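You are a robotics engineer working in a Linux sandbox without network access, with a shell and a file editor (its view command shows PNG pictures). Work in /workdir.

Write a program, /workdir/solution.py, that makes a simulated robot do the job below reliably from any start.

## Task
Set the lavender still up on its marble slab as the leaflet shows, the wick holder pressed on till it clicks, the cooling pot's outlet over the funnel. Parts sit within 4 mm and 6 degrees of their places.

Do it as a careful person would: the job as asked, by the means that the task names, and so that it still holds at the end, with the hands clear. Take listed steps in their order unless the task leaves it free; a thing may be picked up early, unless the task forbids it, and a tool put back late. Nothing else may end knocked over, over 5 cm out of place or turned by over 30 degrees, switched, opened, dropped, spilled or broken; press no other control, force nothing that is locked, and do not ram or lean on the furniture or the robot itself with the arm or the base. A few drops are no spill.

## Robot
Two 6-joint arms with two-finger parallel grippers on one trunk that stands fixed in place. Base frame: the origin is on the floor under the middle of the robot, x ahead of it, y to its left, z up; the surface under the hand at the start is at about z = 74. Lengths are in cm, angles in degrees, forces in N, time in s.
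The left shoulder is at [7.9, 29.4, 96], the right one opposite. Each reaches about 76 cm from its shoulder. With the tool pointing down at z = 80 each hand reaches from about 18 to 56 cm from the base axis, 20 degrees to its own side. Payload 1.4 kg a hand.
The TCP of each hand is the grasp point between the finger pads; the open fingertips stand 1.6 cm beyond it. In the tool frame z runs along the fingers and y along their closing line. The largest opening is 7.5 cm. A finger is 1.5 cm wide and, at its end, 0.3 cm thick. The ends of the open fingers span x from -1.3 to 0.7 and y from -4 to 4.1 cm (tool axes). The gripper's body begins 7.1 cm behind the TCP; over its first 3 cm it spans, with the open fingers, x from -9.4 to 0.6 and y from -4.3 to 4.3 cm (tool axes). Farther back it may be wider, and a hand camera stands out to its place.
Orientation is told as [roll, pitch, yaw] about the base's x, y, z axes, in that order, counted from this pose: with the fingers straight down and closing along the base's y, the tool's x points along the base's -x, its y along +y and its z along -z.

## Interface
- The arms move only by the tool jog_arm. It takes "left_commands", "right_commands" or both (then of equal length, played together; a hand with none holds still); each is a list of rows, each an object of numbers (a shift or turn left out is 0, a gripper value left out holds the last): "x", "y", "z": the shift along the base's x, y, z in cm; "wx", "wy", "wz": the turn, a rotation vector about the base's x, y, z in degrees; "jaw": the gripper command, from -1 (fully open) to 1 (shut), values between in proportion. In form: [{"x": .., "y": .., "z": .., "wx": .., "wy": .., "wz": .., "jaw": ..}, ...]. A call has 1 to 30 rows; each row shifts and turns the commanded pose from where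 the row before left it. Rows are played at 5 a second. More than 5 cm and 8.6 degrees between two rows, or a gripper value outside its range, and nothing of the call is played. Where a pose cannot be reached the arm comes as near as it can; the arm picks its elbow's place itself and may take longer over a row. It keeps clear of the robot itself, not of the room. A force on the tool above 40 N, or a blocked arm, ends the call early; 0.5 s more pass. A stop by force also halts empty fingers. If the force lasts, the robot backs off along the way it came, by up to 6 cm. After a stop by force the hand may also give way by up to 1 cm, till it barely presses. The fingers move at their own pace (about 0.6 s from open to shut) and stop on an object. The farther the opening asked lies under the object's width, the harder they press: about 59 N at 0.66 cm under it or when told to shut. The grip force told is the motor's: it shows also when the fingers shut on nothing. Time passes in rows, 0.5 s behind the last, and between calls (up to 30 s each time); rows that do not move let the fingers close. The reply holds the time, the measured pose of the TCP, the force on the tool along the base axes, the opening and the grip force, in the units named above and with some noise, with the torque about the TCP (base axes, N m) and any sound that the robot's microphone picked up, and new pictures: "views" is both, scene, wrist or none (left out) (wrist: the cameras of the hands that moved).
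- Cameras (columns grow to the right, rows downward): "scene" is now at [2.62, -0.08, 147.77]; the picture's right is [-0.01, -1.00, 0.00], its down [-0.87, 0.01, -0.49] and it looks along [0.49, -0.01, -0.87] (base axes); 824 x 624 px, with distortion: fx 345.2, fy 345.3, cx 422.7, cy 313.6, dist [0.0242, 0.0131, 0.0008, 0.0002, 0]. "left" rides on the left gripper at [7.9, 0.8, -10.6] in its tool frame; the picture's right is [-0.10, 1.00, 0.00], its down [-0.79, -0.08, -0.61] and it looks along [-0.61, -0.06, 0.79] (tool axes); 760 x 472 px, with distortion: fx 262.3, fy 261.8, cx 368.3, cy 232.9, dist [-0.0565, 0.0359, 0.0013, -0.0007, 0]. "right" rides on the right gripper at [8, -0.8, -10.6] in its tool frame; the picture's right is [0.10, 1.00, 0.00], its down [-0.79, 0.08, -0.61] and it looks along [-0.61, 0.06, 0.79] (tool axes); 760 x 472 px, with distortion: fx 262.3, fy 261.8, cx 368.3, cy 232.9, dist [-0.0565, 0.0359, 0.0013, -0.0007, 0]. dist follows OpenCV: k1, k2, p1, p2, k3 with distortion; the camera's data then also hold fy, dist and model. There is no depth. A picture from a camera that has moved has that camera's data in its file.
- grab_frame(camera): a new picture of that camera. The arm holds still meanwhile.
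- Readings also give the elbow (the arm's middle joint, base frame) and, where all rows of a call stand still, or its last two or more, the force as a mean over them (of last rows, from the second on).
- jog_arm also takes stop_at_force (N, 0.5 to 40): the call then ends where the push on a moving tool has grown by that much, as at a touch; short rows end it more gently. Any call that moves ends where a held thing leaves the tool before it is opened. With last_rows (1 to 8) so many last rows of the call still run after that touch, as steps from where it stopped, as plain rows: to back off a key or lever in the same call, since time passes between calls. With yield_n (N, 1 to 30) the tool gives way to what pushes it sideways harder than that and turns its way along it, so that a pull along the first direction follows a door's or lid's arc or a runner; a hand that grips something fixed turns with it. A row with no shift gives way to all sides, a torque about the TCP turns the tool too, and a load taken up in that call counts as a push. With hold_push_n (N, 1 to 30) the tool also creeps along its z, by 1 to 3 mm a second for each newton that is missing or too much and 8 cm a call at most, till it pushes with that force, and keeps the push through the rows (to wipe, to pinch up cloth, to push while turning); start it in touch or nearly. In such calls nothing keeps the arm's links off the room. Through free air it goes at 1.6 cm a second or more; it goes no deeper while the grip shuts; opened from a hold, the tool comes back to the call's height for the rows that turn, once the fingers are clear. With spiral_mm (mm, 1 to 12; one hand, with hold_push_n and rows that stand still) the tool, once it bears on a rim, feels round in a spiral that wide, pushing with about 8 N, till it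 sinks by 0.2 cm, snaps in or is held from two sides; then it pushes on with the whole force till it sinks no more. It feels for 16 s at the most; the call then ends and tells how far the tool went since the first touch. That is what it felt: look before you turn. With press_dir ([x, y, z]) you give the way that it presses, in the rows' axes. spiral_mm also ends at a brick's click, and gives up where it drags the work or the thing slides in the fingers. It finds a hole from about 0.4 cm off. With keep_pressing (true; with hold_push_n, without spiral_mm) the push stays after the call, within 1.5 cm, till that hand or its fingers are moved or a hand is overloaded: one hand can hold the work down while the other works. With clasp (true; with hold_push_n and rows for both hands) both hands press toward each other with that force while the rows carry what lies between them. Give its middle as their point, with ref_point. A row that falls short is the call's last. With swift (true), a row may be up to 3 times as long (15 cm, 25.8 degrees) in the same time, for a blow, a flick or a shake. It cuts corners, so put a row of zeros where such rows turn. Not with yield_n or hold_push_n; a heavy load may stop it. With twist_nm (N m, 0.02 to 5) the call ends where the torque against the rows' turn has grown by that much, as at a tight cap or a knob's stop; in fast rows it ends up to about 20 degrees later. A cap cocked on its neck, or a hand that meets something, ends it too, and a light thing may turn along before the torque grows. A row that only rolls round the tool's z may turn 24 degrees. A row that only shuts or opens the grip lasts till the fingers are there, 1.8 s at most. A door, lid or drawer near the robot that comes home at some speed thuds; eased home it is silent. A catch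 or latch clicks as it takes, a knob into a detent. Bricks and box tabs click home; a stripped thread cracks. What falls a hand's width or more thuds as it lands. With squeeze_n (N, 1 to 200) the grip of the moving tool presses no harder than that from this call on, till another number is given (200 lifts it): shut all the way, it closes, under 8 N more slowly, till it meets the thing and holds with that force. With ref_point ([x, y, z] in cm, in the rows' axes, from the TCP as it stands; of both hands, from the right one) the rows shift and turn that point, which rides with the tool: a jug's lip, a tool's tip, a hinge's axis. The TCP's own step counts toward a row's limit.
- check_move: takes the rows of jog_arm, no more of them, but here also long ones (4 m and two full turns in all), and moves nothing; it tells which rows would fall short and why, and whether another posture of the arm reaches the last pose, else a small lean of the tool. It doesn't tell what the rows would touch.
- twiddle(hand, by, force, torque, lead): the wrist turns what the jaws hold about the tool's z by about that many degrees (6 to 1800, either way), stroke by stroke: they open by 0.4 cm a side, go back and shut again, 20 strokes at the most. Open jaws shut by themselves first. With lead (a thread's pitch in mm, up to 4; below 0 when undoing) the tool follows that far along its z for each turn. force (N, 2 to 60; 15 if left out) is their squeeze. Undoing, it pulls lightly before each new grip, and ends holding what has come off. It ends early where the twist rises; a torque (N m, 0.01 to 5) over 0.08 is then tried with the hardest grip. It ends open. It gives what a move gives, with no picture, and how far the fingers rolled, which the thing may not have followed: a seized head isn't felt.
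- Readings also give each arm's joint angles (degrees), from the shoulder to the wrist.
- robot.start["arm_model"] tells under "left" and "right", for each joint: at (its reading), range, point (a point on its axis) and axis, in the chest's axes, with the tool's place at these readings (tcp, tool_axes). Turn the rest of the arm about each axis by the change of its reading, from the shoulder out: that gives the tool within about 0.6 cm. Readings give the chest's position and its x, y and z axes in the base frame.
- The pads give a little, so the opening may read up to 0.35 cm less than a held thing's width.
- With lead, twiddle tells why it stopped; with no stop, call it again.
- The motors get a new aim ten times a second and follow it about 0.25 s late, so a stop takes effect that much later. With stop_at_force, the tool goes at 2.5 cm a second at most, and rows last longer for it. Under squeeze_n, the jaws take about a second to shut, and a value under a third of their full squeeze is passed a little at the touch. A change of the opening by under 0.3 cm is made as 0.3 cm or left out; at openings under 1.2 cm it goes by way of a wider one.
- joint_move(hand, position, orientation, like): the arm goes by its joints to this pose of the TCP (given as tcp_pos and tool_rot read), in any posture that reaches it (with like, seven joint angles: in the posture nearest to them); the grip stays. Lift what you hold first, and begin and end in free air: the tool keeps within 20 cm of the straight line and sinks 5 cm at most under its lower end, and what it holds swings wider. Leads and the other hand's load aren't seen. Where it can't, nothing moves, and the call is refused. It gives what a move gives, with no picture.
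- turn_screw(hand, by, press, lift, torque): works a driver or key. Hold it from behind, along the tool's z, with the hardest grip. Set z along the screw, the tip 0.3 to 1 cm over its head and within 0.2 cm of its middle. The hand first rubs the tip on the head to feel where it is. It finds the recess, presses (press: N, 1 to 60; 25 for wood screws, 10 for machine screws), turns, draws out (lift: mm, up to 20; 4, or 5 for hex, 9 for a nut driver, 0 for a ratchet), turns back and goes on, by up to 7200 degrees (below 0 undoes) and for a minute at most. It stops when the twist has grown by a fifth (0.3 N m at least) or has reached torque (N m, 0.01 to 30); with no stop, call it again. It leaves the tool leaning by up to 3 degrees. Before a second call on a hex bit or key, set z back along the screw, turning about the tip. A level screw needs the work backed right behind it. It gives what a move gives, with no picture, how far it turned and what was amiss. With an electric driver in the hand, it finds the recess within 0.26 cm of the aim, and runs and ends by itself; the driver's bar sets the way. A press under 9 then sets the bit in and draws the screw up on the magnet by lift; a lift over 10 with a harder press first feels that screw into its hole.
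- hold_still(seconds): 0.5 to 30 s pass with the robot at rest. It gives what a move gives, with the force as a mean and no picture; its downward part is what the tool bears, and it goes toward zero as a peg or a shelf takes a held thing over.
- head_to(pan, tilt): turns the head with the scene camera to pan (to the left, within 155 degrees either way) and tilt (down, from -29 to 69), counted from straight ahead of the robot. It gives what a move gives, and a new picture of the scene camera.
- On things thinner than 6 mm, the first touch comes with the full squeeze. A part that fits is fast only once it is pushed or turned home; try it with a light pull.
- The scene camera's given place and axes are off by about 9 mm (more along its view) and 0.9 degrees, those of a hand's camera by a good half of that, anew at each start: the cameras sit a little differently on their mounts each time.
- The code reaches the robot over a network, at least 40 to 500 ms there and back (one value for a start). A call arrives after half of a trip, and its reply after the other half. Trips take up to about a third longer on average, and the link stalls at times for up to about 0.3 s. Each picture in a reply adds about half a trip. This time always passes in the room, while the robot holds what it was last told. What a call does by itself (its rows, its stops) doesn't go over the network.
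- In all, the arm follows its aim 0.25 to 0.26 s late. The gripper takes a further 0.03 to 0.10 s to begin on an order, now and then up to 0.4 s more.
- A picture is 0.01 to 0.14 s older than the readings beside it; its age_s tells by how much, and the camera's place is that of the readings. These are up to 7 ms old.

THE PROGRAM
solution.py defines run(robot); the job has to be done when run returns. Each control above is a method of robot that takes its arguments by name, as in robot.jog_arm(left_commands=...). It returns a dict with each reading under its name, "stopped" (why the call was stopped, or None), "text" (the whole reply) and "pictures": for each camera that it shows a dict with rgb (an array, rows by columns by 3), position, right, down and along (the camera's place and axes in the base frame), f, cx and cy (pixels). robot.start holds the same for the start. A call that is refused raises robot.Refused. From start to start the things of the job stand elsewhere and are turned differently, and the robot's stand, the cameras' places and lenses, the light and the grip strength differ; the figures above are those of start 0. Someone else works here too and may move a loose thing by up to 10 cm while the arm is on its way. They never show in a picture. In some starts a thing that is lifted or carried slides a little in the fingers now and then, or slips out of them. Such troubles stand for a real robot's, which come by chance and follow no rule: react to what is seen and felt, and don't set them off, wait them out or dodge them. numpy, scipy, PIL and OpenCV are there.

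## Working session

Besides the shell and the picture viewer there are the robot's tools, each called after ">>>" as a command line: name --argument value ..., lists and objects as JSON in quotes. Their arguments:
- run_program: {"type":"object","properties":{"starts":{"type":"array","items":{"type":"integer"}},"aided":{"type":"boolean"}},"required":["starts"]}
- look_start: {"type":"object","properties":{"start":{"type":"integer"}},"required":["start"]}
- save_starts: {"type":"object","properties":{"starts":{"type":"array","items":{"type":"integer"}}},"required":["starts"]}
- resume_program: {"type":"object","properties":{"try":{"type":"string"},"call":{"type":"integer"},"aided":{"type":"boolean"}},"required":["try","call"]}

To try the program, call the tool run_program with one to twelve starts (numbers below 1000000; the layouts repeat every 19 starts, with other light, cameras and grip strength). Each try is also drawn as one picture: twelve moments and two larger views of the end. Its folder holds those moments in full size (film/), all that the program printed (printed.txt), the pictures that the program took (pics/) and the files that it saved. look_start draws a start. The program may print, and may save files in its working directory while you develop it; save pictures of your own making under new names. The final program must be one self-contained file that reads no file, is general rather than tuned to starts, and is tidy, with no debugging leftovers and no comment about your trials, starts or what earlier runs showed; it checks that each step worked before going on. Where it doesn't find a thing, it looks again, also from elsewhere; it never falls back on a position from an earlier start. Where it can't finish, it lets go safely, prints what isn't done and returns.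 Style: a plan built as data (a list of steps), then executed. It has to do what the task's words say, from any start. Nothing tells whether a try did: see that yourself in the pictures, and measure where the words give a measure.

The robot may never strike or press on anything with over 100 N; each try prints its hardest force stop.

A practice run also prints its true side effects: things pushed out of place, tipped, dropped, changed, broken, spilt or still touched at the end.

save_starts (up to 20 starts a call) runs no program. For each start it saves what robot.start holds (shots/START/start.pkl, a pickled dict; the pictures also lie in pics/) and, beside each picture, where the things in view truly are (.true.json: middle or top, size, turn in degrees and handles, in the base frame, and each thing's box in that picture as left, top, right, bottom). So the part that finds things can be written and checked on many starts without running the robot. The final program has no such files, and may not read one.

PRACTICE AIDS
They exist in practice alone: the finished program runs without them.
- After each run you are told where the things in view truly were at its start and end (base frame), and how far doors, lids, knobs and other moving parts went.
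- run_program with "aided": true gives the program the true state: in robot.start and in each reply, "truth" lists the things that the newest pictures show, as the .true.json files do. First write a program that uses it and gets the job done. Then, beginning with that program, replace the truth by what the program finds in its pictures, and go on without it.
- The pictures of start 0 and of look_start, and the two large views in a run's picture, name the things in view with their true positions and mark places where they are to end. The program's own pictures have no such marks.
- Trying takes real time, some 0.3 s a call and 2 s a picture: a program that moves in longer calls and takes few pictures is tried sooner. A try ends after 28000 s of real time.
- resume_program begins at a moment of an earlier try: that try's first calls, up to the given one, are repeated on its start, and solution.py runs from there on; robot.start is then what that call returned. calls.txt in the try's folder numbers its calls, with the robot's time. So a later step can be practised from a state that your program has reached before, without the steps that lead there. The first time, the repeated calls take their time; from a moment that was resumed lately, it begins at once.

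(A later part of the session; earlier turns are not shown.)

>>> run_program --starts '[105,162,200,29,48,67,86,2005,124,143]' --aided true

```text
start 105: the program ran to its end; ended at 409 s after 112 calls; force stops 0; side effects: none; picture: runs/054_start105/film.png
truly, at the start (base frame, cm): marble slab middle [46.1, -13.7, 75.0], turned -87.0 degrees; spirit burner middle [43.3, 40.5, 75.6], turned -68.0 degrees; iron trivet middle [44.1, 14.3, 76.9], turned 82.0 degrees; copper boiler middle [56.3, 14.7, 77.7], turned -88.0 degrees; copper column middle [67.9, 27.1, 76.8], turned 163.0 degrees; lavender sieve middle [33.0, 22.7, 77.0], turned 168.0 degrees; onion dome middle [55.5, 26.1, 77.3], turned 91.0 degrees; scent flask middle [42.3, -37.6, 76.5], turned -73.0 degrees; little funnel middle [50.5, -37.7, 75.4], turned -24.0 degrees; walnut pedestal middle [33.2, -23.1, 77.5], turned -175.0 degrees; cooling pot middle [61.5, -18.0, 77.7], turned 68.0 degrees; cooling coil middle [36.3, -53.1, 79.2], turned -56.0 degrees; swan neck pipe middle [63.5, -43.0, 79.4], turned -90.0 degrees; still thermometer middle [76.6, -38.8, 75.1], turned 100.0 degrees; wick holder middle [61.1, 0.0, 74.9], turned -10.0 degrees; pipe holder middle [61.0, -43.0, 77.2], turned -90.0 degrees
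truly, at the end (base frame, cm): marble slab middle [46.1, -13.7, 75.0], turned -87.0 degrees; spirit burner middle [43.3, 40.5, 75.6], turned -68.0 degrees; iron trivet middle [44.1, 14.3, 76.9], turned 82.0 degrees; copper boiler middle [56.3, 14.7, 77.7], turned -88.0 degrees; copper column middle [67.9, 27.1, 76.8], turned 163.0 degrees; lavender sieve middle [33.0, 22.7, 77.0], turned 168.0 degrees; onion dome middle [55.5, 26.1, 77.3], turned 91.0 degrees; scent flask middle [42.3, -37.6, 76.5], turned -73.0 degrees; little funnel middle [34.5, -7.4, 75.4], turned -1.0 degrees; walnut pedestal middle [33.2, -23.1, 77.5], turned -175.0 degrees; cooling pot middle [61.5, -18.0, 77.7], turned 68.0 degrees; cooling coil middle [36.3, -53.1, 79.2], turned -56.0 degrees; swan neck pipe middle [47.0, -7.8, 76.1], turned 15.0 degrees; still thermometer middle [76.6, -38.8, 75.1], turned 100.0 degrees; wick holder middle [61.1, 0.0, 74.9], turned -10.0 degrees; leaflet middle [83.5, -6.7, 87.3], turned -91.0 degrees
[50] goal [ 49.9 -34.7  74. ]
[57] gripped pipe rest 2.51 m 0 elbow 70.1
[62] Trouble with the thermometer: the thermometer stands elsewhere than it seemed.
[66] Trouble with the thermometer: the thermometer stands elsewhere than it seemed.
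[68] Trouble with the thermometer: no arm can take the thermometer to its place.
[74] Trouble with the thermometer: the thermometer stands elsewhere than it seemed.
[78] Trouble with the thermometer: the thermometer stands elsewhere than it seemed.
[80] Trouble with the thermometer: no arm can take the thermometer to its place.
[99] Trouble with the thermometer: the fingers did not close on the thermometer as they should.
[112] Trouble with the thermometer: the thermometer stands elsewhere than it seemed.
[112] STOPPED the thermometer does not get to its place
calls 112 sim 408.6 real 1405

start 162: the program ran to its end; ended at 345 s after 116 calls; force stops 0; side effects: hs thermometer is still touched; picture: runs/054_start162/film.png
truly, at the start (base frame, cm): marble slab middle [46.1, -13.7, 75.0], turned -87.0 degrees; spirit burner middle [43.3, 40.5, 75.6], turned -68.0 degrees; iron trivet middle [44.1, 14.3, 76.9], turned 82.0 degrees; copper boiler middle [56.3, 14.7, 77.7], turned -88.0 degrees; copper column middle [67.9, 27.1, 76.8], turned 163.0 degrees; lavender sieve middle [33.0, 22.7, 77.0], turned 168.0 degrees; onion dome middle [55.5, 26.1, 77.3], turned 91.0 degrees; scent flask middle [42.3, -37.6, 76.5], turned -73.0 degrees; little funnel middle [50.5, -37.7, 75.4], turned -24.0 degrees; walnut pedestal middle [33.2, -23.1, 77.5], turned -175.0 degrees; cooling pot middle [61.5, -18.0, 77.7], turned 68.0 degrees; cooling coil middle [36.3, -53.1, 79.2], turned -56.0 degrees; swan neck pipe middle [63.5, -43.0, 79.4], turned -90.0 degrees; still thermometer middle [76.6, -38.8, 75.1], turned 100.0 degrees; wick holder middle [61.1, 0.0, 74.9], turned -10.0 degrees; pipe holder middle [61.0, -43.0, 77.2], turned -90.0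 degrees
truly, at the end (base frame, cm): marble slab middle [46.1, -13.7, 75.0], turned -87.0 degrees; spirit burner middle [43.3, 40.5, 75.6], turned -68.0 degrees; iron trivet middle [44.1, 14.3, 76.9], turned 82.0 degrees; copper boiler middle [56.3, 14.7, 77.7], turned -88.0 degrees; copper column middle [67.9, 27.1, 76.8], turned 163.0 degrees; lavender sieve middle [33.0, 22.7, 77.0], turned 168.0 degrees; onion dome middle [55.5, 26.1, 77.3], turned 91.0 degrees; scent flask middle [42.3, -37.6, 76.5], turned -73.0 degrees; little funnel middle [34.9, -8.2, 75.4], turned -11.0 degrees; walnut pedestal middle [33.2, -23.1, 77.5], turned -175.0 degrees; cooling pot middle [61.5, -18.0, 77.7], turned 68.0 degrees; cooling coil middle [36.3, -53.1, 79.2], turned -56.0 degrees; swan neck pipe middle [49.2, -5.9, 76.2], turned 7.0 degrees; still thermometer middle [50.1, -35.8, 77.0], turned 74.0 degrees; wick holder middle [61.1, 0.0, 74.9], turned -10.0 degrees; pipe holder middle [52.5, -42.4, 77.2], turned -89.0 degrees
n
    try: main(Spy(),st,put) if main else S.run(Spy())
         ~~~~^^^^^^^^^^^^^^
  File "/workdir/dev/exp13.py", line 36, in rest
    try: job.carry_out()
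         ~~~~~~~~~~~~~^^
  File "/workdir/dev/still.py", line 2568, in carry_out
    self.attempt(step)
    ~~~~~~~~~~~~^^^^^^
  File "/workdir/dev/still.py", line 2557, in attempt
    self.advance(step)
    ~~~~~~~~~~~~^^^^^^
  File "/workdir/dev/exp13.py", line 30, in adv2
    adv(step)
    ~~~^^^^^^
  File "/workdir/dev/still.py", line 2542, in advance
    self.place(arm)
    ~~~~~~~~~~^^^^^
  File "/workdir/dev/still.py", line 2402, in place
    if self.lower(arm, landing, aside):
       ~~~~~~~~~~^^^^^^^^^^^^^^^^^^^^^
  File "/workdir/dev/still.py", line 2376, in lower
    landing.poise(aside)
    ~~~~~~~~~~~~~^^^^^^^
  File "/workdir/dev/still.py", line 2044, in poise
    self.trim(self.scene.tool(arm.hand, entering), 0.45, 0.11, 4)
    ~~~~~~~~~^^^^^^^^^^^^^^^^^^^^^^^^^^^^^^^^^^^^^^^^^^^^^^^^^^^^
  File "/workdir/dev/still.py", line 2031, in trim
    self.arm.trim(tool, self.foot, np.r_[1, 1, upright, levers], tolerance, tries)
    ~~~~~~~~~~~~~^^^^^^^^^^^^^^^^^^^^^^^^^^^^^^^^^^^^^^^^^^^^^^^^^^^^^^^^^^^^^^^^^
  File "/workdir/dev/still.py", line 1692, in trim
    self.follow(self.joints + np.array([[0.6], [1]]) * step)
    ~~~~~~~~~~~^^^^^^^^^^^^^^^^^^^^^^^^^^^^^^^^^^^^^^^^^^^^^
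  File "/workdir/dev/logger.py", line 32, in fo2
    q0,l0,lag=a.joints,a.load,a.lag; fo(a,postures,**k); put('follow',st['n'],st['step'],dict(h=a.hand,q0=q0,goal=postures[-1],q=a.joints,cmd=a.command,sense=a.sense,load0=l0,load=a.load,give=a.give(a.joints),lag=lag,stack=stack()))
                                     ~~^^^^^^^^^^^^^^^^
  File "/workdir/dev/still.py", line 1629, in follow
    self.play(commands, **options)
    ~~~~~~~~~^^^^^^^^^^^^^^^^^^^^^
  File "/workdir/dev/still.py", line 1611, in play
    self.jog(rows[begin:begin + 30], **({"views": "wrist"} if look and begin + 30 >= len(rows) else {}))
    ~~~~~~~~^^^^^^^^^^^^^^^^^^^^^^^^^^^^^^^^^^^^^^^^^^^^^^^^^^^^^^^^^^^^^^^^^^^^^^^^^^^^^^^^^^^^^^^^^^^^
  File "/workdir/dev/still.py", line 1569, in jog
    self.read(self.robot.jog_arm(**{self.hand + "_commands": rows}, **options))
              ~~~~~~~~~~~~~~~~~~^^^^^^^^^^^^^^^^^^^^^^^^^^^^^^^^^^^^^^^^^^^^^^
  File "/workdir/dev/logger.py", line 17, in call
    if st['n']>CAP: raise RuntimeError('call cap')
                    ^^^^^^^^^^^^^^^^^^^^^^^^^^^^^^
RuntimeError: call cap

calls 116 sim 344.8 real 1320

start 200: the program ran to its end; ended at 449 s after 116 calls; force stops 0; side effects: none; picture: runs/054_start200/film.png
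truly, at the start (base frame, cm): marble slab middle [46.1, -13.7, 75.0], turned -87.0 degrees; spirit burner middle [43.3, 40.5, 75.6], turned -68.0 degrees; iron trivet middle [44.1, 14.3, 76.9], turned 82.0 degrees; copper boiler middle [56.3, 14.7, 77.7], turned -88.0 degrees; copper column middle [67.9, 27.1, 76.8], turned 163.0 degrees; lavender sieve middle [33.0, 22.7, 77.0], turned 168.0 degrees; onion dome middle [55.5, 26.1, 77.3], turned 91.0 degrees; scent flask middle [42.3, -37.6, 76.5], turned -73.0 degrees; little funnel middle [50.5, -37.7, 75.4], turned -24.0 degrees; walnut pedestal middle [33.2, -23.1, 77.5], turned -175.0 degrees; cooling pot middle [61.5, -18.0, 77.7], turned 68.0 degrees; cooling coil middle [36.3, -53.1, 79.2], turned -56.0 degrees; swan neck pipe middle [63.5, -43.0, 79.4], turned -90.0 degrees; still thermometer middle [76.6, -38.8, 75.1], turned 100.0 degrees; wick holder middle [61.1, 0.0, 74.9], turned -10.0 degrees; pipe holder middle [61.0, -43.0, 77.2], turned -90.0 degrees
truly, at the end (base frame, cm): marble slab middle [46.1, -13.7, 75.0], turned -87.0 degrees; spirit burner middle [43.3, 40.5, 75.6], turned -68.0 degrees; iron trivet middle [44.1, 14.3, 76.9], turned 82.0 degrees; copper boiler middle [56.3, 14.7, 77.7], turned -88.0 degrees; copper column middle [67.9, 27.1, 76.8], turned 163.0 degrees; lavender sieve middle [33.0, 22.7, 77.0], turned 168.0 degrees; onion dome middle [55.5, 26.1, 77.3], turned 91.0 degrees; scent flask middle [42.3, -37.6, 76.5], turned -73.0 degrees; little funnel middle [36.5, 6.3, 75.4], turned 37.0 degrees; walnut pedestal middle [33.2, -23.1, 77.5], turned -175.0 degrees; cooling pot middle [61.5, -18.0, 77.7], turned 68.0 degrees; cooling coil middle [36.3, -53.1, 79.2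], turned -56.0 degrees; swan neck pipe middle [51.1, -7.6, 76.0], turned 22.0 degrees; wick holder middle [61.1, 0.0, 74.9], turned -10.0 degrees; leaflet middle [83.5, -6.7, 87.3], turned -91.0 degrees; pipe holder middle [52.8, -42.6, 77.2], turned -88.0 degrees
ld.
[111] Trouble with the thermometer: the thermometer stands elsewhere than it seemed.
Traceback (most recent call last):
  File "/workdir/dev/logger.py", line 36, in run
    try: main(Spy(),st,put) if main else S.run(Spy())
         ~~~~^^^^^^^^^^^^^^
  File "/workdir/dev/exp13.py", line 36, in rest
    try: job.carry_out()
         ~~~~~~~~~~~~~^^
  File "/workdir/dev/still.py", line 2568, in carry_out
    self.attempt(step)
    ~~~~~~~~~~~~^^^^^^
  File "/workdir/dev/still.py", line 2557, in attempt
    self.advance(step)
    ~~~~~~~~~~~~^^^^^^
  File "/workdir/dev/exp13.py", line 30, in adv2
    adv(step)
    ~~~^^^^^^
  File "/workdir/dev/still.py", line 2541, in advance
    self.pick(arm)
    ~~~~~~~~~^^^^^
  File "/workdir/dev/still.py", line 2341, in pick
    self.take_hold(arm)
    ~~~~~~~~~~~~~~^^^^^
  File "/workdir/dev/exp13.py", line 34, in th2
    def th2(arm): th(arm); S.print('gripped',job.transfer.step.part,arm.opening,'m',job.transfer.grip.meagre,'elbow',round(arm.joints[2],1))
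                  ~~^^^^^
  File "/workdir/dev/still.py", line 2328, in take_hold
    arm.glide(tool(transfer.rise - 1), tool(0.7), look=True)
    ~~~~~~~~~^^^^^^^^^^^^^^^^^^^^^^^^^^^^^^^^^^^^^^^^^^^^^^^
  File "/workdir/dev/still.py", line 1667, in glide
    self.follow(np.array(postures), **options)
    ~~~~~~~~~~~^^^^^^^^^^^^^^^^^^^^^^^^^^^^^^^
  File "/workdir/dev/logger.py", line 32, in fo2
    q0,l0,lag=a.joints,a.load,a.lag; fo(a,postures,**k); put('follow',st['n'],st['step'],dict(h=a.hand,q0=q0,goal=postures[-1],q=a.joints,cmd=a.command,sense=a.sense,load0=l0,load=a.load,give=a.give(a.joints),lag=lag,stack=stack()))
                                     ~~^^^^^^^^^^^^^^^^
  File "/workdir/dev/still.py", line 1629, in follow
    self.play(commands, **options)
    ~~~~~~~~~^^^^^^^^^^^^^^^^^^^^^
  File "/workdir/dev/still.py", line 1611, in play
    self.jog(rows[begin:begin + 30], **({"views": "wrist"} if look and begin + 30 >= len(rows) else {}))
    ~~~~~~~~^^^^^^^^^^^^^^^^^^^^^^^^^^^^^^^^^^^^^^^^^^^^^^^^^^^^^^^^^^^^^^^^^^^^^^^^^^^^^^^^^^^^^^^^^^^^
  File "/workdir/dev/still.py", line 1569, in jog
    self.read(self.robot.jog_arm(**{self.hand + "_commands": rows}, **options))
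              ~~~~~~~~~~~~~~~~~~^^^^^^^^^^^^^^^^^^^^^^^^^^^^^^^^^^^^^^^^^^^^^^
  File "/workdir/dev/logger.py", line 17, in call
    if st['n']>CAP: raise RuntimeError('call cap')
                    ^^^^^^^^^^^^^^^^^^^^^^^^^^^^^^
RuntimeError: call cap

calls 116 sim 448.9 real 1621

start 29: the program ran to its end; ended at 448 s after 116 calls; force stops 0; side effects: hs neck is still touched; picture: runs/054_start29/film.png
truly, at the start (base frame, cm): marble slab middle [46.1, -13.7, 75.0], turned -87.0 degrees; spirit burner middle [43.3, 40.5, 75.6], turned -68.0 degrees; iron trivet middle [44.1, 14.3, 76.9], turned 82.0 degrees; copper boiler middle [56.3, 14.7, 77.7], turned -88.0 degrees; copper column middle [67.9, 27.1, 76.8], turned 163.0 degrees; lavender sieve middle [33.0, 22.7, 77.0], turned 168.0 degrees; onion dome middle [55.5, 26.1, 77.3], turned 91.0 degrees; scent flask middle [42.3, -37.6, 76.5], turned -73.0 degrees; little funnel middle [50.5, -37.7, 75.4], turned -24.0 degrees; walnut pedestal middle [33.2, -23.1, 77.5], turned -175.0 degrees; cooling pot middle [61.5, -18.0, 77.7], turned 68.0 degrees; cooling coil middle [36.3, -53.1, 79.2], turned -56.0 degrees; swan neck pipe middle [63.5, -43.0, 79.4], turned -90.0 degrees; still thermometer middle [76.6, -38.8, 75.1], turned 100.0 degrees; wick holder middle [61.1, 0.0, 74.9], turned -10.0 degrees; pipe holder middle [61.0, -43.0, 77.2], turned -90.0 degrees
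truly, at the end (base frame, cm): marble slab middle [46.1, -13.7, 75.0], turned -87.0 degrees; spirit burner middle [43.3, 40.5, 75.6], turned -68.0 degrees; iron trivet middle [44.1, 14.3, 76.9], turned 82.0 degrees; copper boiler middle [56.3, 14.7, 77.7], turned -88.0 degrees; copper column middle [67.9, 27.1, 76.8], turned 163.0 degrees; lavender sieve middle [33.0, 22.7, 77.0], turned 168.0 degrees; onion dome middle [55.5, 26.1, 77.3], turned 91.0 degrees; scent flask middle [42.3, -37.6, 76.5], turned -73.0 degrees; little funnel middle [37.2, 5.3, 75.4], turned 40.0 degrees; walnut pedestal middle [33.2, -23.1, 77.5], turned -175.0 degrees; cooling pot middle [61.5, -18.0, 77.7], turned 68.0 degrees; cooling coil middle [36.3, -53.1, 79.2], turned -56.0 degrees; swan neck pipe middle [46.6, -7.8, 76.1], turned 10.0 degrees; still thermometer middle [76.6, -38.8, 75.1], turned 100.0 degrees; wick holder middle [61.1, 0.0, 74.9], turned -10.0 degrees; leaflet middle [83.5, -6.7, 87.3], turned -91.0 degrees
[51] goal [ 49.9 -34.7  74. ]
[56] gripped pipe rest 2.48 m 0 elbow 74.9
[61] Trouble with the thermometer: the thermometer stands elsewhere than it seemed.
[62] Trouble with the thermometer: no arm can take the thermometer to its place.
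[65] Trouble with the thermometer: no arm can take the thermometer to its place.
[72] Trouble with the thermometer: the thermometer stands elsewhere than it seemed.
[83] Trouble with the thermometer: the fingers did not close on the thermometer as they should.
[99] Trouble with the thermometer: the fingers did not close on the thermometer as they should.
[116] Trouble with the thermometer: the fingers did not close on the thermometer as they should.
Traceback (most recent call last):
  File "/workdir/dev/logger.py", line 36, in run
    try: main(Spy(),st,put) if main else S.run(Spy())
         ~~~~^^^^^^^^^^^^^^
  File "/workdir/dev/exp13.py", line 36, in rest
    try: job.carry_out()
         ~~~~~~~~~~~~~^^
  File "/workdir/dev/still.py", line 2568, in carry_out
    self.attempt(step)
    ~~~~~~~~~~~~^^^^^^
  File "/workdir/dev/still.py", line 2552, in attempt
    self.recover()
    ~~~~~~~~~~~~^^
  File "/workdir/dev/still.py", line 2474, in recover
    self.withdraw(arm)
    ~~~~~~~~~~~~~^^^^^
  File "/workdir/dev/still.py", line 2439, in withdraw
    arm.set_opening(max(arm.opening, self.transfer.grip.opening))
    ~~~~~~~~~~~~~~~^^^^^^^^^^^^^^^^^^^^^^^^^^^^^^^^^^^^^^^^^^^^^^
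  File "/workdir/dev/still.py", line 1590, in set_opening
    self.jog([{"jaw": jaw_for(opening)}], **options)
    ~~~~~~~~^^^^^^^^^^^^^^^^^^^^^^^^^^^^^^^^^^^^^^^^
  File "/workdir/dev/still.py", line 1569, in jog
    self.read(self.robot.jog_arm(**{self.hand + "_commands": rows}, **options))
              ~~~~~~~~~~~~~~~~~~^^^^^^^^^^^^^^^^^^^^^^^^^^^^^^^^^^^^^^^^^^^^^^
  File "/workdir/dev/logger.py", line 17, in call
    if st['n']>CAP: raise RuntimeError('call cap')
                    ^^^^^^^^^^^^^^^^^^^^^^^^^^^^^^
RuntimeError: call cap

calls 116 sim 448.2 real 1562

start 48: the program ran to its end; ended at 415 s after 116 calls; force stops 0; side effects: none; picture: runs/054_start48/film.png
truly, at the start (base frame, cm): marble slab middle [46.1, -13.7, 75.0], turned -87.0 degrees; spirit burner middle [43.3, 40.5, 75.6], turned -68.0 degrees; iron trivet middle [44.1, 14.3, 76.9], turned 82.0 degrees; copper boiler middle [56.3, 14.7, 77.7], turned -88.0 degrees; copper column middle [67.9, 27.1, 76.8], turned 163.0 degrees; lavender sieve middle [33.0, 22.7, 77.0], turned 168.0 degrees; onion dome middle [55.5, 26.1, 77.3], turned 91.0 degrees; scent flask middle [42.3, -37.6, 76.5], turned -73.0 degrees; little funnel middle [50.5, -37.7, 75.4], turned -24.0 degrees; walnut pedestal middle [33.2, -23.1, 77.5], turned -175.0 degrees; cooling pot middle [61.5, -18.0, 77.7], turned 68.0 degrees; cooling coil middle [36.3, -53.1, 79.2], turned -56.0 degrees; swan neck pipe middle [63.5, -43.0, 79.4], turned -90.0 degrees; still thermometer middle [76.6, -38.8, 75.1], turned 100.0 degrees; wick holder middle [61.1, 0.0, 74.9], turned -10.0 degrees; pipe holder middle [61.0, -43.0, 77.2], turned -90.0 degrees
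truly, at the end (base frame, cm): marble slab middle [46.1, -13.7, 75.0], turned -87.0 degrees; spirit burner middle [43.3, 40.5, 75.6], turned -68.0 degrees; iron trivet middle [44.1, 14.3, 76.9], turned 82.0 degrees; copper boiler middle [61.5, 15.5, 77.7], turned -89.0 degrees; copper column middle [67.9, 27.1, 76.8], turned 163.0 degrees; lavender sieve middle [33.0, 22.7, 77.0], turned 168.0 degrees; onion dome middle [55.5, 26.1, 77.3], turned 91.0 degrees; scent flask middle [42.3, -37.6, 76.5], turned -73.0 degrees; little funnel middle [34.8, -7.3, 75.4], turned 3.0 degrees; walnut pedestal middle [33.2, -23.1, 77.5], turned -175.0 degrees; cooling pot middle [61.5, -18.0, 77.7], turned 68.0 degrees; cooling coil middle [36.3, -53.1, 79.2], turned -56.0 degrees; swan neck pipe middle [51.3, -4.8, 76.1], turned 3.0 degrees; still thermometer middle [76.6, -38.8, 75.1], turned 100.0 degrees; wick holder middle [61.1, 0.0, 74.9], turned -10.0 degrees; pipe holder middle [52.3, -42.5, 77.2], turned -88.0 degrees
[49] goal [ 49.9 -34.7  74. ]
[56] gripped pipe rest 2.5 m 0 elbow 68.7
[61] Trouble with the thermometer: the thermometer stands elsewhere than it seemed.
[63] Trouble with the thermometer: no arm can take the thermometer to its place.
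[69] Trouble with the thermometer: the thermometer stands elsewhere than it seemed.
[71] Trouble with the thermometer: no arm can take the thermometer to its place.
[84] Trouble with the thermometer: the thermometer is not where it should be.
[105] Trouble with the thermometer: the fingers did not close on the thermometer as they should.
Traceback (most recent call last):
  File "/workdir/dev/logger.py", line 36, in run
    try: main(Spy(),st,put) if main else S.run(Spy())
         ~~~~^^^^^^^^^^^^^^
  File "/workdir/dev/exp13.py", line 36, in rest
    try: job.carry_out()
         ~~~~~~~~~~~~~^^
  File "/workdir/dev/still.py", line 2568, in carry_out
    self.attempt(step)
    ~~~~~~~~~~~~^^^^^^
  File "/workdir/dev/still.py", line 2554, in attempt
    self.find({step.part, step.onto})
    ~~~~~~~~~^^^^^^^^^^^^^^^^^^^^^^^^
  File "/workdir/dev/still.py", line 2261, in find
    self.track_down(name, last, overview)
    ~~~~~~~~~~~~~~~^^^^^^^^^^^^^^^^^^^^^^
  File "/workdir/dev/still.py", line 2240, in track_down
    views = list(islice(self.close_views(place, 5.5 + 1.2 * KIT[name].radius), 2))
  File "/workdir/dev/still.py", line 2207, in close_views
    if all(sight @ other < 0.82 for other in sights) and (picture := self.peer(self.arms[hand], tool)):
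                                                                     ~~~~~~~~~^^^^^^^^^^^^^^^^^^^^^^^
  File "/workdir/dev/still.py", line 2193, in peer
    self.go(arm, posture, WIDEST, look=True)
    ~~~~~~~^^^^^^^^^^^^^^^^^^^^^^^^^^^^^^^^^
  File "/workdir/dev/still.py", line 2106, in go
    arm.catch_up()
    ~~~~~~~~~~~~^^
  File "/workdir/dev/still.py", line 1583, in catch_up
    self.read(self.robot.joint_move(hand=self.hand, position=tool[:3, 3].tolist(), orientation=turn.tolist(),
              ~~~~~~~~~~~~~~~~~~~~~^^^^^^^^^^^^^^^^^^^^^^^^^^^^^^^^^^^^^^^^^^^^^^^^^^^^^^^^^^^^^^^^^^^^^^^^^^
  File "/workdir/dev/logger.py", line 17, in call
    if st['n']>CAP: raise RuntimeError('call cap')
                    ^^^^^^^^^^^^^^^^^^^^^^^^^^^^^^
RuntimeError: call cap

calls 116 sim 414.7 real 1529

start 67: the program ran to its end; ended at 129 s after 45 calls; force stops 0; side effects: none; picture: runs/054_start67/film.png
truly, at the start (base frame, cm): marble slab middle [46.1, -13.7, 75.0], turned -87.0 degrees; spirit burner middle [43.3, 40.5, 75.6], turned -68.0 degrees; iron trivet middle [44.1, 14.3, 76.9], turned 82.0 degrees; copper boiler middle [56.3, 14.7, 77.7], turned -88.0 degrees; copper column middle [67.9, 27.1, 76.8], turned 163.0 degrees; lavender sieve middle [33.0, 22.7, 77.0], turned 168.0 degrees; onion dome middle [55.5, 26.1, 77.3], turned 91.0 degrees; scent flask middle [42.3, -37.6, 76.5], turned -73.0 degrees; little funnel middle [50.5, -37.7, 75.4], turned -24.0 degrees; walnut pedestal middle [33.2, -23.1, 77.5], turned -175.0 degrees; cooling pot middle [61.5, -18.0, 77.7], turned 68.0 degrees; cooling coil middle [36.3, -53.1, 79.2], turned -56.0 degrees; swan neck pipe middle [63.5, -43.0, 79.4], turned -90.0 degrees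; still thermometer middle [76.6, -38.8, 75.1], turned 100.0 degrees; wick holder middle [61.1, 0.0, 74.9], turned -10.0 degrees; pipe holder middle [61.0, -43.0, 77.2], turned -90.0 degrees
truly, at the end (base frame, cm): marble slab middle [46.1, -13.7, 75.0], turned -87.0 degrees; spirit burner middle [43.3, 40.5, 75.6], turned -68.0 degrees; iron trivet middle [44.1, 14.3, 76.9], turned 82.0 degrees; copper boiler middle [56.3, 14.7, 77.7], turned -88.0 degrees; copper column middle [67.9, 27.1, 76.8], turned 163.0 degrees; lavender sieve middle [33.0, 22.7, 77.0], turned 168.0 degrees; onion dome middle [55.5, 26.1, 77.3], turned 91.0 degrees; scent flask middle [42.3, -37.6, 76.5], turned -73.0 degrees; little funnel middle [34.6, -7.3, 75.4], turned 12.0 degrees; walnut pedestal middle [33.2, -23.1, 77.5], turned -175.0 degrees; cooling pot middle [61.5, -18.0, 77.7], turned 68.0 degrees; cooling coil middle [36.3, -53.1, 79.2], turned -56.0 degrees; swan neck pipe middle [60.7, -42.0, 76.8], turned -103.0 degrees; still thermometer middle [76.6, -38.8, 75.1], turned 100.0 degrees; wick holder middle [61.1, 0.0, 74.9], turned -10.0 degrees; pipe holder middle [61.0, -43.1, 77.2], turned -90.0 degrees
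Traceback (most recent call last):
  File "/workdir/dev/logger.py", line 36, in run
    try: main(Spy(),st,put) if main else S.run(Spy())
         ~~~~^^^^^^^^^^^^^^
  File "/workdir/dev/exp13.py", line 12, in rest
    arm=job.arms[job.transfer.hand]; job.pick(arm)
                                     ~~~~~~~~^^^^^
  File "/workdir/dev/still.py", line 2344, in pick
    arm.glide(raised(arm.tool, 1.2), raised(arm.tool, self.transfer.rise), look=True)
    ~~~~~~~~~^^^^^^^^^^^^^^^^^^^^^^^^^^^^^^^^^^^^^^^^^^^^^^^^^^^^^^^^^^^^^^^^^^^^^^^^
  File "/workdir/dev/still.py", line 1667, in glide
    self.follow(np.array(postures), **options)
    ~~~~~~~~~~~^^^^^^^^^^^^^^^^^^^^^^^^^^^^^^^
  File "/workdir/dev/logger.py", line 32, in fo2
    q0,l0,lag=a.joints,a.load,a.lag; fo(a,postures,**k); put('follow',st['n'],st['step'],dict(h=a.hand,q0=q0,goal=postures[-1],q=a.joints,cmd=a.command,sense=a.sense,load0=l0,load=a.load,give=a.give(a.joints),lag=lag,stack=stack()))
                                     ~~^^^^^^^^^^^^^^^^
  File "/workdir/dev/still.py", line 1629, in follow
    self.play(commands, **options)
    ~~~~~~~~~^^^^^^^^^^^^^^^^^^^^^
  File "/workdir/dev/still.py", line 1611, in play
    self.jog(rows[begin:begin + 30], **({"views": "wrist"} if look and begin + 30 >= len(rows) else {}))
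    ~~~~~~~~^^^^^^^^^^^^^^^^^^^^^^^^^^^^^^^^^^^^^^^^^^^^^^^^^^^^^^^^^^^^^^^^^^^^^^^^^^^^^^^^^^^^^^^^^^^^
  File "/workdir/dev/still.py", line 1572, in jog
    raise Trouble(self.reply["stopped"])
still.Trouble: stopped in row 6 (right hand): the held thing left the tool; the commanded pose is now the measured one

calls 45 sim 128.9 real 456

start 86: the program ran to its end; ended at 291 s after 92 calls; force stops 0; side effects: none; picture: runs/054_start86/film.png
truly, at the start (base frame, cm): marble slab middle [46.1, -13.7, 75.0], turned -87.0 degrees; spirit burner middle [43.3, 40.5, 75.6], turned -68.0 degrees; iron trivet middle [44.1, 14.3, 76.9], turned 82.0 degrees; copper boiler middle [56.3, 14.7, 77.7], turned -88.0 degrees; copper column middle [67.9, 27.1, 76.8], turned 163.0 degrees; lavender sieve middle [33.0, 22.7, 77.0], turned 168.0 degrees; onion dome middle [55.5, 26.1, 77.3], turned 91.0 degrees; scent flask middle [42.3, -37.6, 76.5], turned -73.0 degrees; little funnel middle [50.5, -37.7, 75.4], turned -24.0 degrees; walnut pedestal middle [33.2, -23.1, 77.5], turned -175.0 degrees; cooling pot middle [61.5, -18.0, 77.7], turned 68.0 degrees; cooling coil middle [36.3, -53.1, 79.2], turned -56.0 degrees; swan neck pipe middle [63.5, -43.0, 79.4], turned -90.0 degrees; still thermometer middle [76.6, -38.8, 75.1], turned 100.0 degrees; wick holder middle [61.1, 0.0, 74.9], turned -10.0 degrees; spindle holder middle [42.5, 85.5, 76.2], turned -90.0 degrees
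truly, at the end (base frame, cm): marble slab middle [46.1, -13.7, 75.0], turned -87.0 degrees; spirit burner middle [43.3, 40.5, 75.6], turned -68.0 degrees; copper boiler middle [56.3, 14.7, 77.7], turned -88.0 degrees; copper column middle [67.9, 27.1, 76.8], turned 163.0 degrees; scent flask middle [42.3, -37.6, 76.5], turned -73.0 degrees; little funnel middle [34.8, -33.6, 75.4], turned 51.0 degrees; walnut pedestal middle [33.2, -23.1, 77.5], turned -175.0 degrees; cooling pot middle [61.5, -18.0, 77.7], turned 68.0 degrees; cooling coil middle [36.3, -53.1, 79.2], turned -56.0 degrees; swan neck pipe middle [48.4, -6.7, 76.0], turned 10.0 degrees; still thermometer middle [35.3, -12.7, 75.2], turned 67.0 degrees; wick holder middle [61.1, 0.0, 74.9], turned -10.0 degrees; pipe holder middle [52.7, -42.6, 77.2], turned -87.0 degrees
[46] goal [ 35.  -12.5  74. ]
[52] gripped pipe rest 2.51 m 0 elbow 70.3
[57] Trouble with the thermometer: the thermometer stands elsewhere than it seemed.
[67] gripped thermometer 2.88 m 2 elbow 28.5
[68] Trouble with the thermometer: the thermometer hangs so that it can't be put in its place.
[83] gripped thermometer 2.94 m 0 elbow 80.0
[92] DONE
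calls 92 sim 290.9 real 959

start 2005: the program ran to its end; ended at 466 s after 116 calls; force stops 0; side effects: none; picture: runs/054_start2005/film.png
truly, at the start (base frame, cm): marble slab middle [46.1, -13.7, 75.0], turned -87.0 degrees; spirit burner middle [43.3, 40.5, 75.6], turned -68.0 degrees; iron trivet middle [44.1, 14.3, 76.9], turned 82.0 degrees; copper boiler middle [56.3, 14.7, 77.7], turned -88.0 degrees; copper column middle [67.9, 27.1, 76.8], turned 163.0 degrees; lavender sieve middle [33.0, 22.7, 77.0], turned 168.0 degrees; onion dome middle [55.5, 26.1, 77.3], turned 91.0 degrees; scent flask middle [42.3, -37.6, 76.5], turned -73.0 degrees; little funnel middle [50.5, -37.7, 75.4], turned -24.0 degrees; walnut pedestal middle [33.2, -23.1, 77.5], turned -175.0 degrees; cooling pot middle [61.5, -18.0, 77.7], turned 68.0 degrees; cooling coil middle [36.3, -53.1, 79.2], turned -56.0 degrees; swan neck pipe middle [63.5, -43.0, 79.4], turned -90.0 degrees; still thermometer middle [76.6, -38.8, 75.1], turned 100.0 degrees; wick holder middle [61.1, 0.0, 74.9], turned -10.0 degrees; pipe holder middle [61.0, -43.0, 77.2], turned -90.0 degrees
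truly, at the end (base frame, cm): marble slab middle [46.1, -13.7, 75.0], turned -87.0 degrees; iron trivet middle [44.1, 14.3, 76.9], turned 82.0 degrees; copper boiler middle [56.3, 14.7, 77.7], turned -88.0 degrees; copper column middle [67.9, 27.1, 76.8], turned 163.0 degrees; lavender sieve middle [33.0, 22.7, 77.0], turned 168.0 degrees; scent flask middle [42.3, -37.6, 76.5], turned -73.0 degrees; little funnel middle [34.9, -7.8, 75.4], turned -1.0 degrees; walnut pedestal middle [33.2, -23.1, 77.5], turned -175.0 degrees; cooling pot middle [61.5, -18.0, 77.7], turned 68.0 degrees; cooling coil middle [36.3, -53.1, 79.2], turned -56.0 degrees; swan neck pipe middle [48.4, -7.1, 76.0], turned 10.0 degrees; still thermometer middle [37.1, -35.3, 75.5], turned 118.0 degrees; wick holder middle [61.1, 0.0, 74.9], turned -10.0 degrees; leaflet middle [83.5, -6.7, 87.3], turned -91.0 degrees; pipe holder middle [52.5, -42.5, 77.2], turned -89.0 degrees
main(Spy(),st,put) if main else S.run(Spy())
         ~~~~^^^^^^^^^^^^^^
  File "/workdir/dev/exp13.py", line 36, in rest
    try: job.carry_out()
         ~~~~~~~~~~~~~^^
  File "/workdir/dev/still.py", line 2568, in carry_out
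    self.attempt(step)
    ~~~~~~~~~~~~^^^^^^
  File "/workdir/dev/still.py", line 2557, in attempt
    self.advance(step)
    ~~~~~~~~~~~~^^^^^^
  File "/workdir/dev/exp13.py", line 30, in adv2
    adv(step)
    ~~~^^^^^^
  File "/workdir/dev/still.py", line 2541, in advance
    self.pick(arm)
    ~~~~~~~~~^^^^^
  File "/workdir/dev/still.py", line 2341, in pick
    self.take_hold(arm)
    ~~~~~~~~~~~~~~^^^^^
  File "/workdir/dev/exp13.py", line 34, in th2
    def th2(arm): th(arm); S.print('gripped',job.transfer.step.part,arm.opening,'m',job.transfer.grip.meagre,'elbow',round(arm.joints[2],1))
                  ~~^^^^^
  File "/workdir/dev/still.py", line 2322, in take_hold
    self.go(arm, arm.posture(tool(transfer.rise)), grip.opening, look=True)
    ~~~~~~~^^^^^^^^^^^^^^^^^^^^^^^^^^^^^^^^^^^^^^^^^^^^^^^^^^^^^^^^^^^^^^^^
  File "/workdir/dev/still.py", line 2108, in go
    arm.travel(*route, opening=opening, look=look)
    ~~~~~~~~~~^^^^^^^^^^^^^^^^^^^^^^^^^^^^^^^^^^^^
  File "/workdir/dev/still.py", line 1649, in travel
    self.follow(np.array(postures), **options)
    ~~~~~~~~~~~^^^^^^^^^^^^^^^^^^^^^^^^^^^^^^^
  File "/workdir/dev/logger.py", line 32, in fo2
    q0,l0,lag=a.joints,a.load,a.lag; fo(a,postures,**k); put('follow',st['n'],st['step'],dict(h=a.hand,q0=q0,goal=postures[-1],q=a.joints,cmd=a.command,sense=a.sense,load0=l0,load=a.load,give=a.give(a.joints),lag=lag,stack=stack()))
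                                     ~~^^^^^^^^^^^^^^^^
  File "/workdir/dev/still.py", line 1629, in follow
    self.play(commands, **options)
    ~~~~~~~~~^^^^^^^^^^^^^^^^^^^^^
  File "/workdir/dev/still.py", line 1611, in play
    self.jog(rows[begin:begin + 30], **({"views": "wrist"} if look and begin + 30 >= len(rows) else {}))
    ~~~~~~~~^^^^^^^^^^^^^^^^^^^^^^^^^^^^^^^^^^^^^^^^^^^^^^^^^^^^^^^^^^^^^^^^^^^^^^^^^^^^^^^^^^^^^^^^^^^^
  File "/workdir/dev/still.py", line 1569, in jog
    self.read(self.robot.jog_arm(**{self.hand + "_commands": rows}, **options))
              ~~~~~~~~~~~~~~~~~~^^^^^^^^^^^^^^^^^^^^^^^^^^^^^^^^^^^^^^^^^^^^^^
  File "/workdir/dev/logger.py", line 17, in call
    if st['n']>CAP: raise RuntimeError('call cap')
                    ^^^^^^^^^^^^^^^^^^^^^^^^^^^^^^
RuntimeError: call cap

calls 116 sim 465.6 real 1661

start 124: the program ran to its end; ended at 468 s after 116 calls; force stops 0; side effects: none; picture: runs/054_start124/film.png
truly, at the start (base frame, cm): marble slab middle [46.1, -13.7, 75.0], turned -87.0 degrees; spirit burner middle [43.3, 40.5, 75.6], turned -68.0 degrees; iron trivet middle [44.1, 14.3, 76.9], turned 82.0 degrees; copper boiler middle [56.3, 14.7, 77.7], turned -88.0 degrees; copper column middle [67.9, 27.1, 76.8], turned 163.0 degrees; lavender sieve middle [33.0, 22.7, 77.0], turned 168.0 degrees; onion dome middle [55.5, 26.1, 77.3], turned 91.0 degrees; scent flask middle [42.3, -37.6, 76.5], turned -73.0 degrees; little funnel middle [50.5, -37.7, 75.4], turned -24.0 degrees; walnut pedestal middle [33.2, -23.1, 77.5], turned -175.0 degrees; cooling pot middle [61.5, -18.0, 77.7], turned 68.0 degrees; cooling coil middle [36.3, -53.1, 79.2], turned -56.0 degrees; swan neck pipe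 middle [63.5, -43.0, 79.4], turned -90.0 degrees; still thermometer middle [76.6, -38.8, 75.1], turned 100.0 degrees; wick holder middle [61.1, 0.0, 74.9], turned -10.0 degrees; pipe holder middle [61.0, -43.0, 77.2], turned -90.0 degrees
truly, at the end (base frame, cm): marble slab middle [46.1, -13.7, 75.0], turned -87.0 degrees; iron trivet middle [44.1, 14.3, 76.9], turned 82.0 degrees; copper boiler middle [56.3, 14.7, 77.7], turned -88.0 degrees; lavender sieve middle [33.0, 22.7, 77.0], turned 168.0 degrees; onion dome middle [55.5, 26.1, 77.3], turned 91.0 degrees; scent flask middle [42.3, -37.6, 76.5], turned -73.0 degrees; little funnel middle [34.4, -34.1, 75.4], turned 52.0 degrees; walnut pedestal middle [33.2, -23.1, 77.5], turned -175.0 degrees; cooling pot middle [61.5, -18.0, 77.7], turned 68.0 degrees; cooling coil middle [36.3, -53.1, 79.2], turned -56.0 degrees; swan neck pipe middle [48.5, -12.4, 76.3], turned 35.0 degrees; still thermometer middle [76.6, -38.8, 75.1], turned 100.0 degrees; wick holder middle [61.1, 0.0, 74.9], turned -10.0 degrees; leaflet middle [83.5, -6.7, 87.3], turned -91.0 degrees; pipe holder middle [52.3, -42.4, 77.2], turned -89.0 degrees
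] Trouble with the thermometer: the thermometer stands elsewhere than it seemed.
[99] Trouble with the thermometer: the fingers did not close on the thermometer as they should.
[113] Trouble with the thermometer: the thermometer is not where it should be.
Traceback (most recent call last):
  File "/workdir/dev/logger.py", line 36, in run
    try: main(Spy(),st,put) if main else S.run(Spy())
         ~~~~^^^^^^^^^^^^^^
  File "/workdir/dev/exp13.py", line 36, in rest
    try: job.carry_out()
         ~~~~~~~~~~~~~^^
  File "/workdir/dev/still.py", line 2568, in carry_out
    self.attempt(step)
    ~~~~~~~~~~~~^^^^^^
  File "/workdir/dev/still.py", line 2554, in attempt
    self.find({step.part, step.onto})
    ~~~~~~~~~^^^^^^^^^^^^^^^^^^^^^^^^
  File "/workdir/dev/still.py", line 2258, in find
    overview = self.search_from_head()
  File "/workdir/dev/still.py", line 2177, in search_from_head
    self.park(arm)
    ~~~~~~~~~^^^^^
  File "/workdir/dev/still.py", line 2112, in park
    self.go(arm, PARKED[arm.hand])
    ~~~~~~~^^^^^^^^^^^^^^^^^^^^^^^
  File "/workdir/dev/still.py", line 2108, in go
    arm.travel(*route, opening=opening, look=look)
    ~~~~~~~~~~^^^^^^^^^^^^^^^^^^^^^^^^^^^^^^^^^^^^
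  File "/workdir/dev/still.py", line 1649, in travel
    self.follow(np.array(postures), **options)
    ~~~~~~~~~~~^^^^^^^^^^^^^^^^^^^^^^^^^^^^^^^
  File "/workdir/dev/logger.py", line 32, in fo2
    q0,l0,lag=a.joints,a.load,a.lag; fo(a,postures,**k); put('follow',st['n'],st['step'],dict(h=a.hand,q0=q0,goal=postures[-1],q=a.joints,cmd=a.command,sense=a.sense,load0=l0,load=a.load,give=a.give(a.joints),lag=lag,stack=stack()))
                                     ~~^^^^^^^^^^^^^^^^
  File "/workdir/dev/still.py", line 1629, in follow
    self.play(commands, **options)
    ~~~~~~~~~^^^^^^^^^^^^^^^^^^^^^
  File "/workdir/dev/still.py", line 1611, in play
    self.jog(rows[begin:begin + 30], **({"views": "wrist"} if look and begin + 30 >= len(rows) else {}))
    ~~~~~~~~^^^^^^^^^^^^^^^^^^^^^^^^^^^^^^^^^^^^^^^^^^^^^^^^^^^^^^^^^^^^^^^^^^^^^^^^^^^^^^^^^^^^^^^^^^^^
  File "/workdir/dev/still.py", line 1569, in jog
    self.read(self.robot.jog_arm(**{self.hand + "_commands": rows}, **options))
              ~~~~~~~~~~~~~~~~~~^^^^^^^^^^^^^^^^^^^^^^^^^^^^^^^^^^^^^^^^^^^^^^
  File "/workdir/dev/logger.py", line 17, in call
    if st['n']>CAP: raise RuntimeError('call cap')
                    ^^^^^^^^^^^^^^^^^^^^^^^^^^^^^^
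RuntimeError: call cap

calls 116 sim 467.7 real 1633

start 143: the program ran to its end; ended at 466 s after 116 calls; force stops 0; side effects: none; picture: runs/054_start143/film.png
truly, at the start (base frame, cm): marble slab middle [46.1, -13.7, 75.0], turned -87.0 degrees; spirit burner middle [43.3, 40.5, 75.6], turned -68.0 degrees; iron trivet middle [44.1, 14.3, 76.9], turned 82.0 degrees; copper boiler middle [56.3, 14.7, 77.7], turned -88.0 degrees; copper column middle [67.9, 27.1, 76.8], turned 163.0 degrees; lavender sieve middle [33.0, 22.7, 77.0], turned 168.0 degrees; onion dome middle [55.5, 26.1, 77.3], turned 91.0 degrees; scent flask middle [42.3, -37.6, 76.5], turned -73.0 degrees; little funnel middle [50.5, -37.7, 75.4], turned -24.0 degrees; walnut pedestal middle [33.2, -23.1, 77.5], turned -175.0 degrees; cooling pot middle [61.5, -18.0, 77.7], turned 68.0 degrees; cooling coil middle [36.3, -53.1, 79.2], turned -56.0 degrees; swan neck pipe middle [63.5, -43.0, 79.4], turned -90.0 degrees; still thermometer middle [76.6, -38.8, 75.1], turned 100.0 degrees; wick holder middle [61.1, 0.0, 74.9], turned -10.0 degrees; pipe holder middle [61.0, -43.0, 77.2], turned -90.0 degrees
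truly, at the end (base frame, cm): marble slab middle [46.1, -13.7, 75.0], turned -87.0 degrees; spirit burner middle [43.3, 40.5, 75.6], turned -68.0 degrees; iron trivet middle [44.1, 14.3, 76.9], turned 82.0 degrees; copper boiler middle [61.0, 12.5, 77.7], turned -88.0 degrees; copper column middle [67.9, 27.1, 76.8], turned 163.0 degrees; lavender sieve middle [33.0, 22.7, 77.0], turned 168.0 degrees; scent flask middle [42.3, -37.6, 76.5], turned -73.0 degrees; little funnel middle [34.7, -7.4, 75.4], turned 3.0 degrees; walnut pedestal middle [33.2, -23.1, 77.5], turned -175.0 degrees; cooling pot middle [61.5, -18.0, 77.7], turned 68.0 degrees; cooling coil middle [36.3, -53.1, 79.2], turned -56.0 degrees; swan neck pipe middle [46.4, -7.8, 76.1], turned 16.0 degrees; still thermometer middle [76.6, -38.8, 75.1], turned 100.0 degrees; wick holder middle [61.1, 0.0, 74.9], turned -10.0 degrees; leaflet middle [83.5, -6.7, 87.3], turned -91.0 degrees; pipe holder middle [52.4, -42.6, 77.2], turned -89.0 degrees
[48] goal [ 49.9 -34.7  74. ]
[54] gripped pipe rest 2.51 m 0 elbow 69.7
[59] Trouble with the thermometer: the thermometer stands elsewhere than it seemed.
[61] Trouble with the thermometer: no arm can take the thermometer to its place.
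[67] Trouble with the thermometer: the thermometer stands elsewhere than it seemed.
[71] Trouble with the thermometer: the thermometer stands elsewhere than it seemed.
[73] Trouble with the thermometer: no arm can take the thermometer to its place.
[96] Trouble with the thermometer: the fingers did not close on the thermometer as they should.
[116] Trouble with the thermometer: the fingers did not close on the thermometer as they should.
Traceback (most recent call last):
  File "/workdir/dev/logger.py", line 36, in run
    try: main(Spy(),st,put) if main else S.run(Spy())
         ~~~~^^^^^^^^^^^^^^
  File "/workdir/dev/exp13.py", line 36, in rest
    try: job.carry_out()
         ~~~~~~~~~~~~~^^
  File "/workdir/dev/still.py", line 2568, in carry_out
    self.attempt(step)
    ~~~~~~~~~~~~^^^^^^
  File "/workdir/dev/still.py", line 2552, in attempt
    self.recover()
    ~~~~~~~~~~~~^^
  File "/workdir/dev/still.py", line 2474, in recover
    self.withdraw(arm)
    ~~~~~~~~~~~~~^^^^^
  File "/workdir/dev/still.py", line 2439, in withdraw
    arm.set_opening(max(arm.opening, self.transfer.grip.opening))
    ~~~~~~~~~~~~~~~^^^^^^^^^^^^^^^^^^^^^^^^^^^^^^^^^^^^^^^^^^^^^^
  File "/workdir/dev/still.py", line 1590, in set_opening
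    self.jog([{"jaw": jaw_for(opening)}], **options)
    ~~~~~~~~^^^^^^^^^^^^^^^^^^^^^^^^^^^^^^^^^^^^^^^^
  File "/workdir/dev/still.py", line 1569, in jog
    self.read(self.robot.jog_arm(**{self.hand + "_commands": rows}, **options))
              ~~~~~~~~~~~~~~~~~~^^^^^^^^^^^^^^^^^^^^^^^^^^^^^^^^^^^^^^^^^^^^^^
  File "/workdir/dev/logger.py", line 17, in call
    if st['n']>CAP: raise RuntimeError('call cap')
                    ^^^^^^^^^^^^^^^^^^^^^^^^^^^^^^
RuntimeError: call cap

calls 116 sim 465.9 real 1627
```

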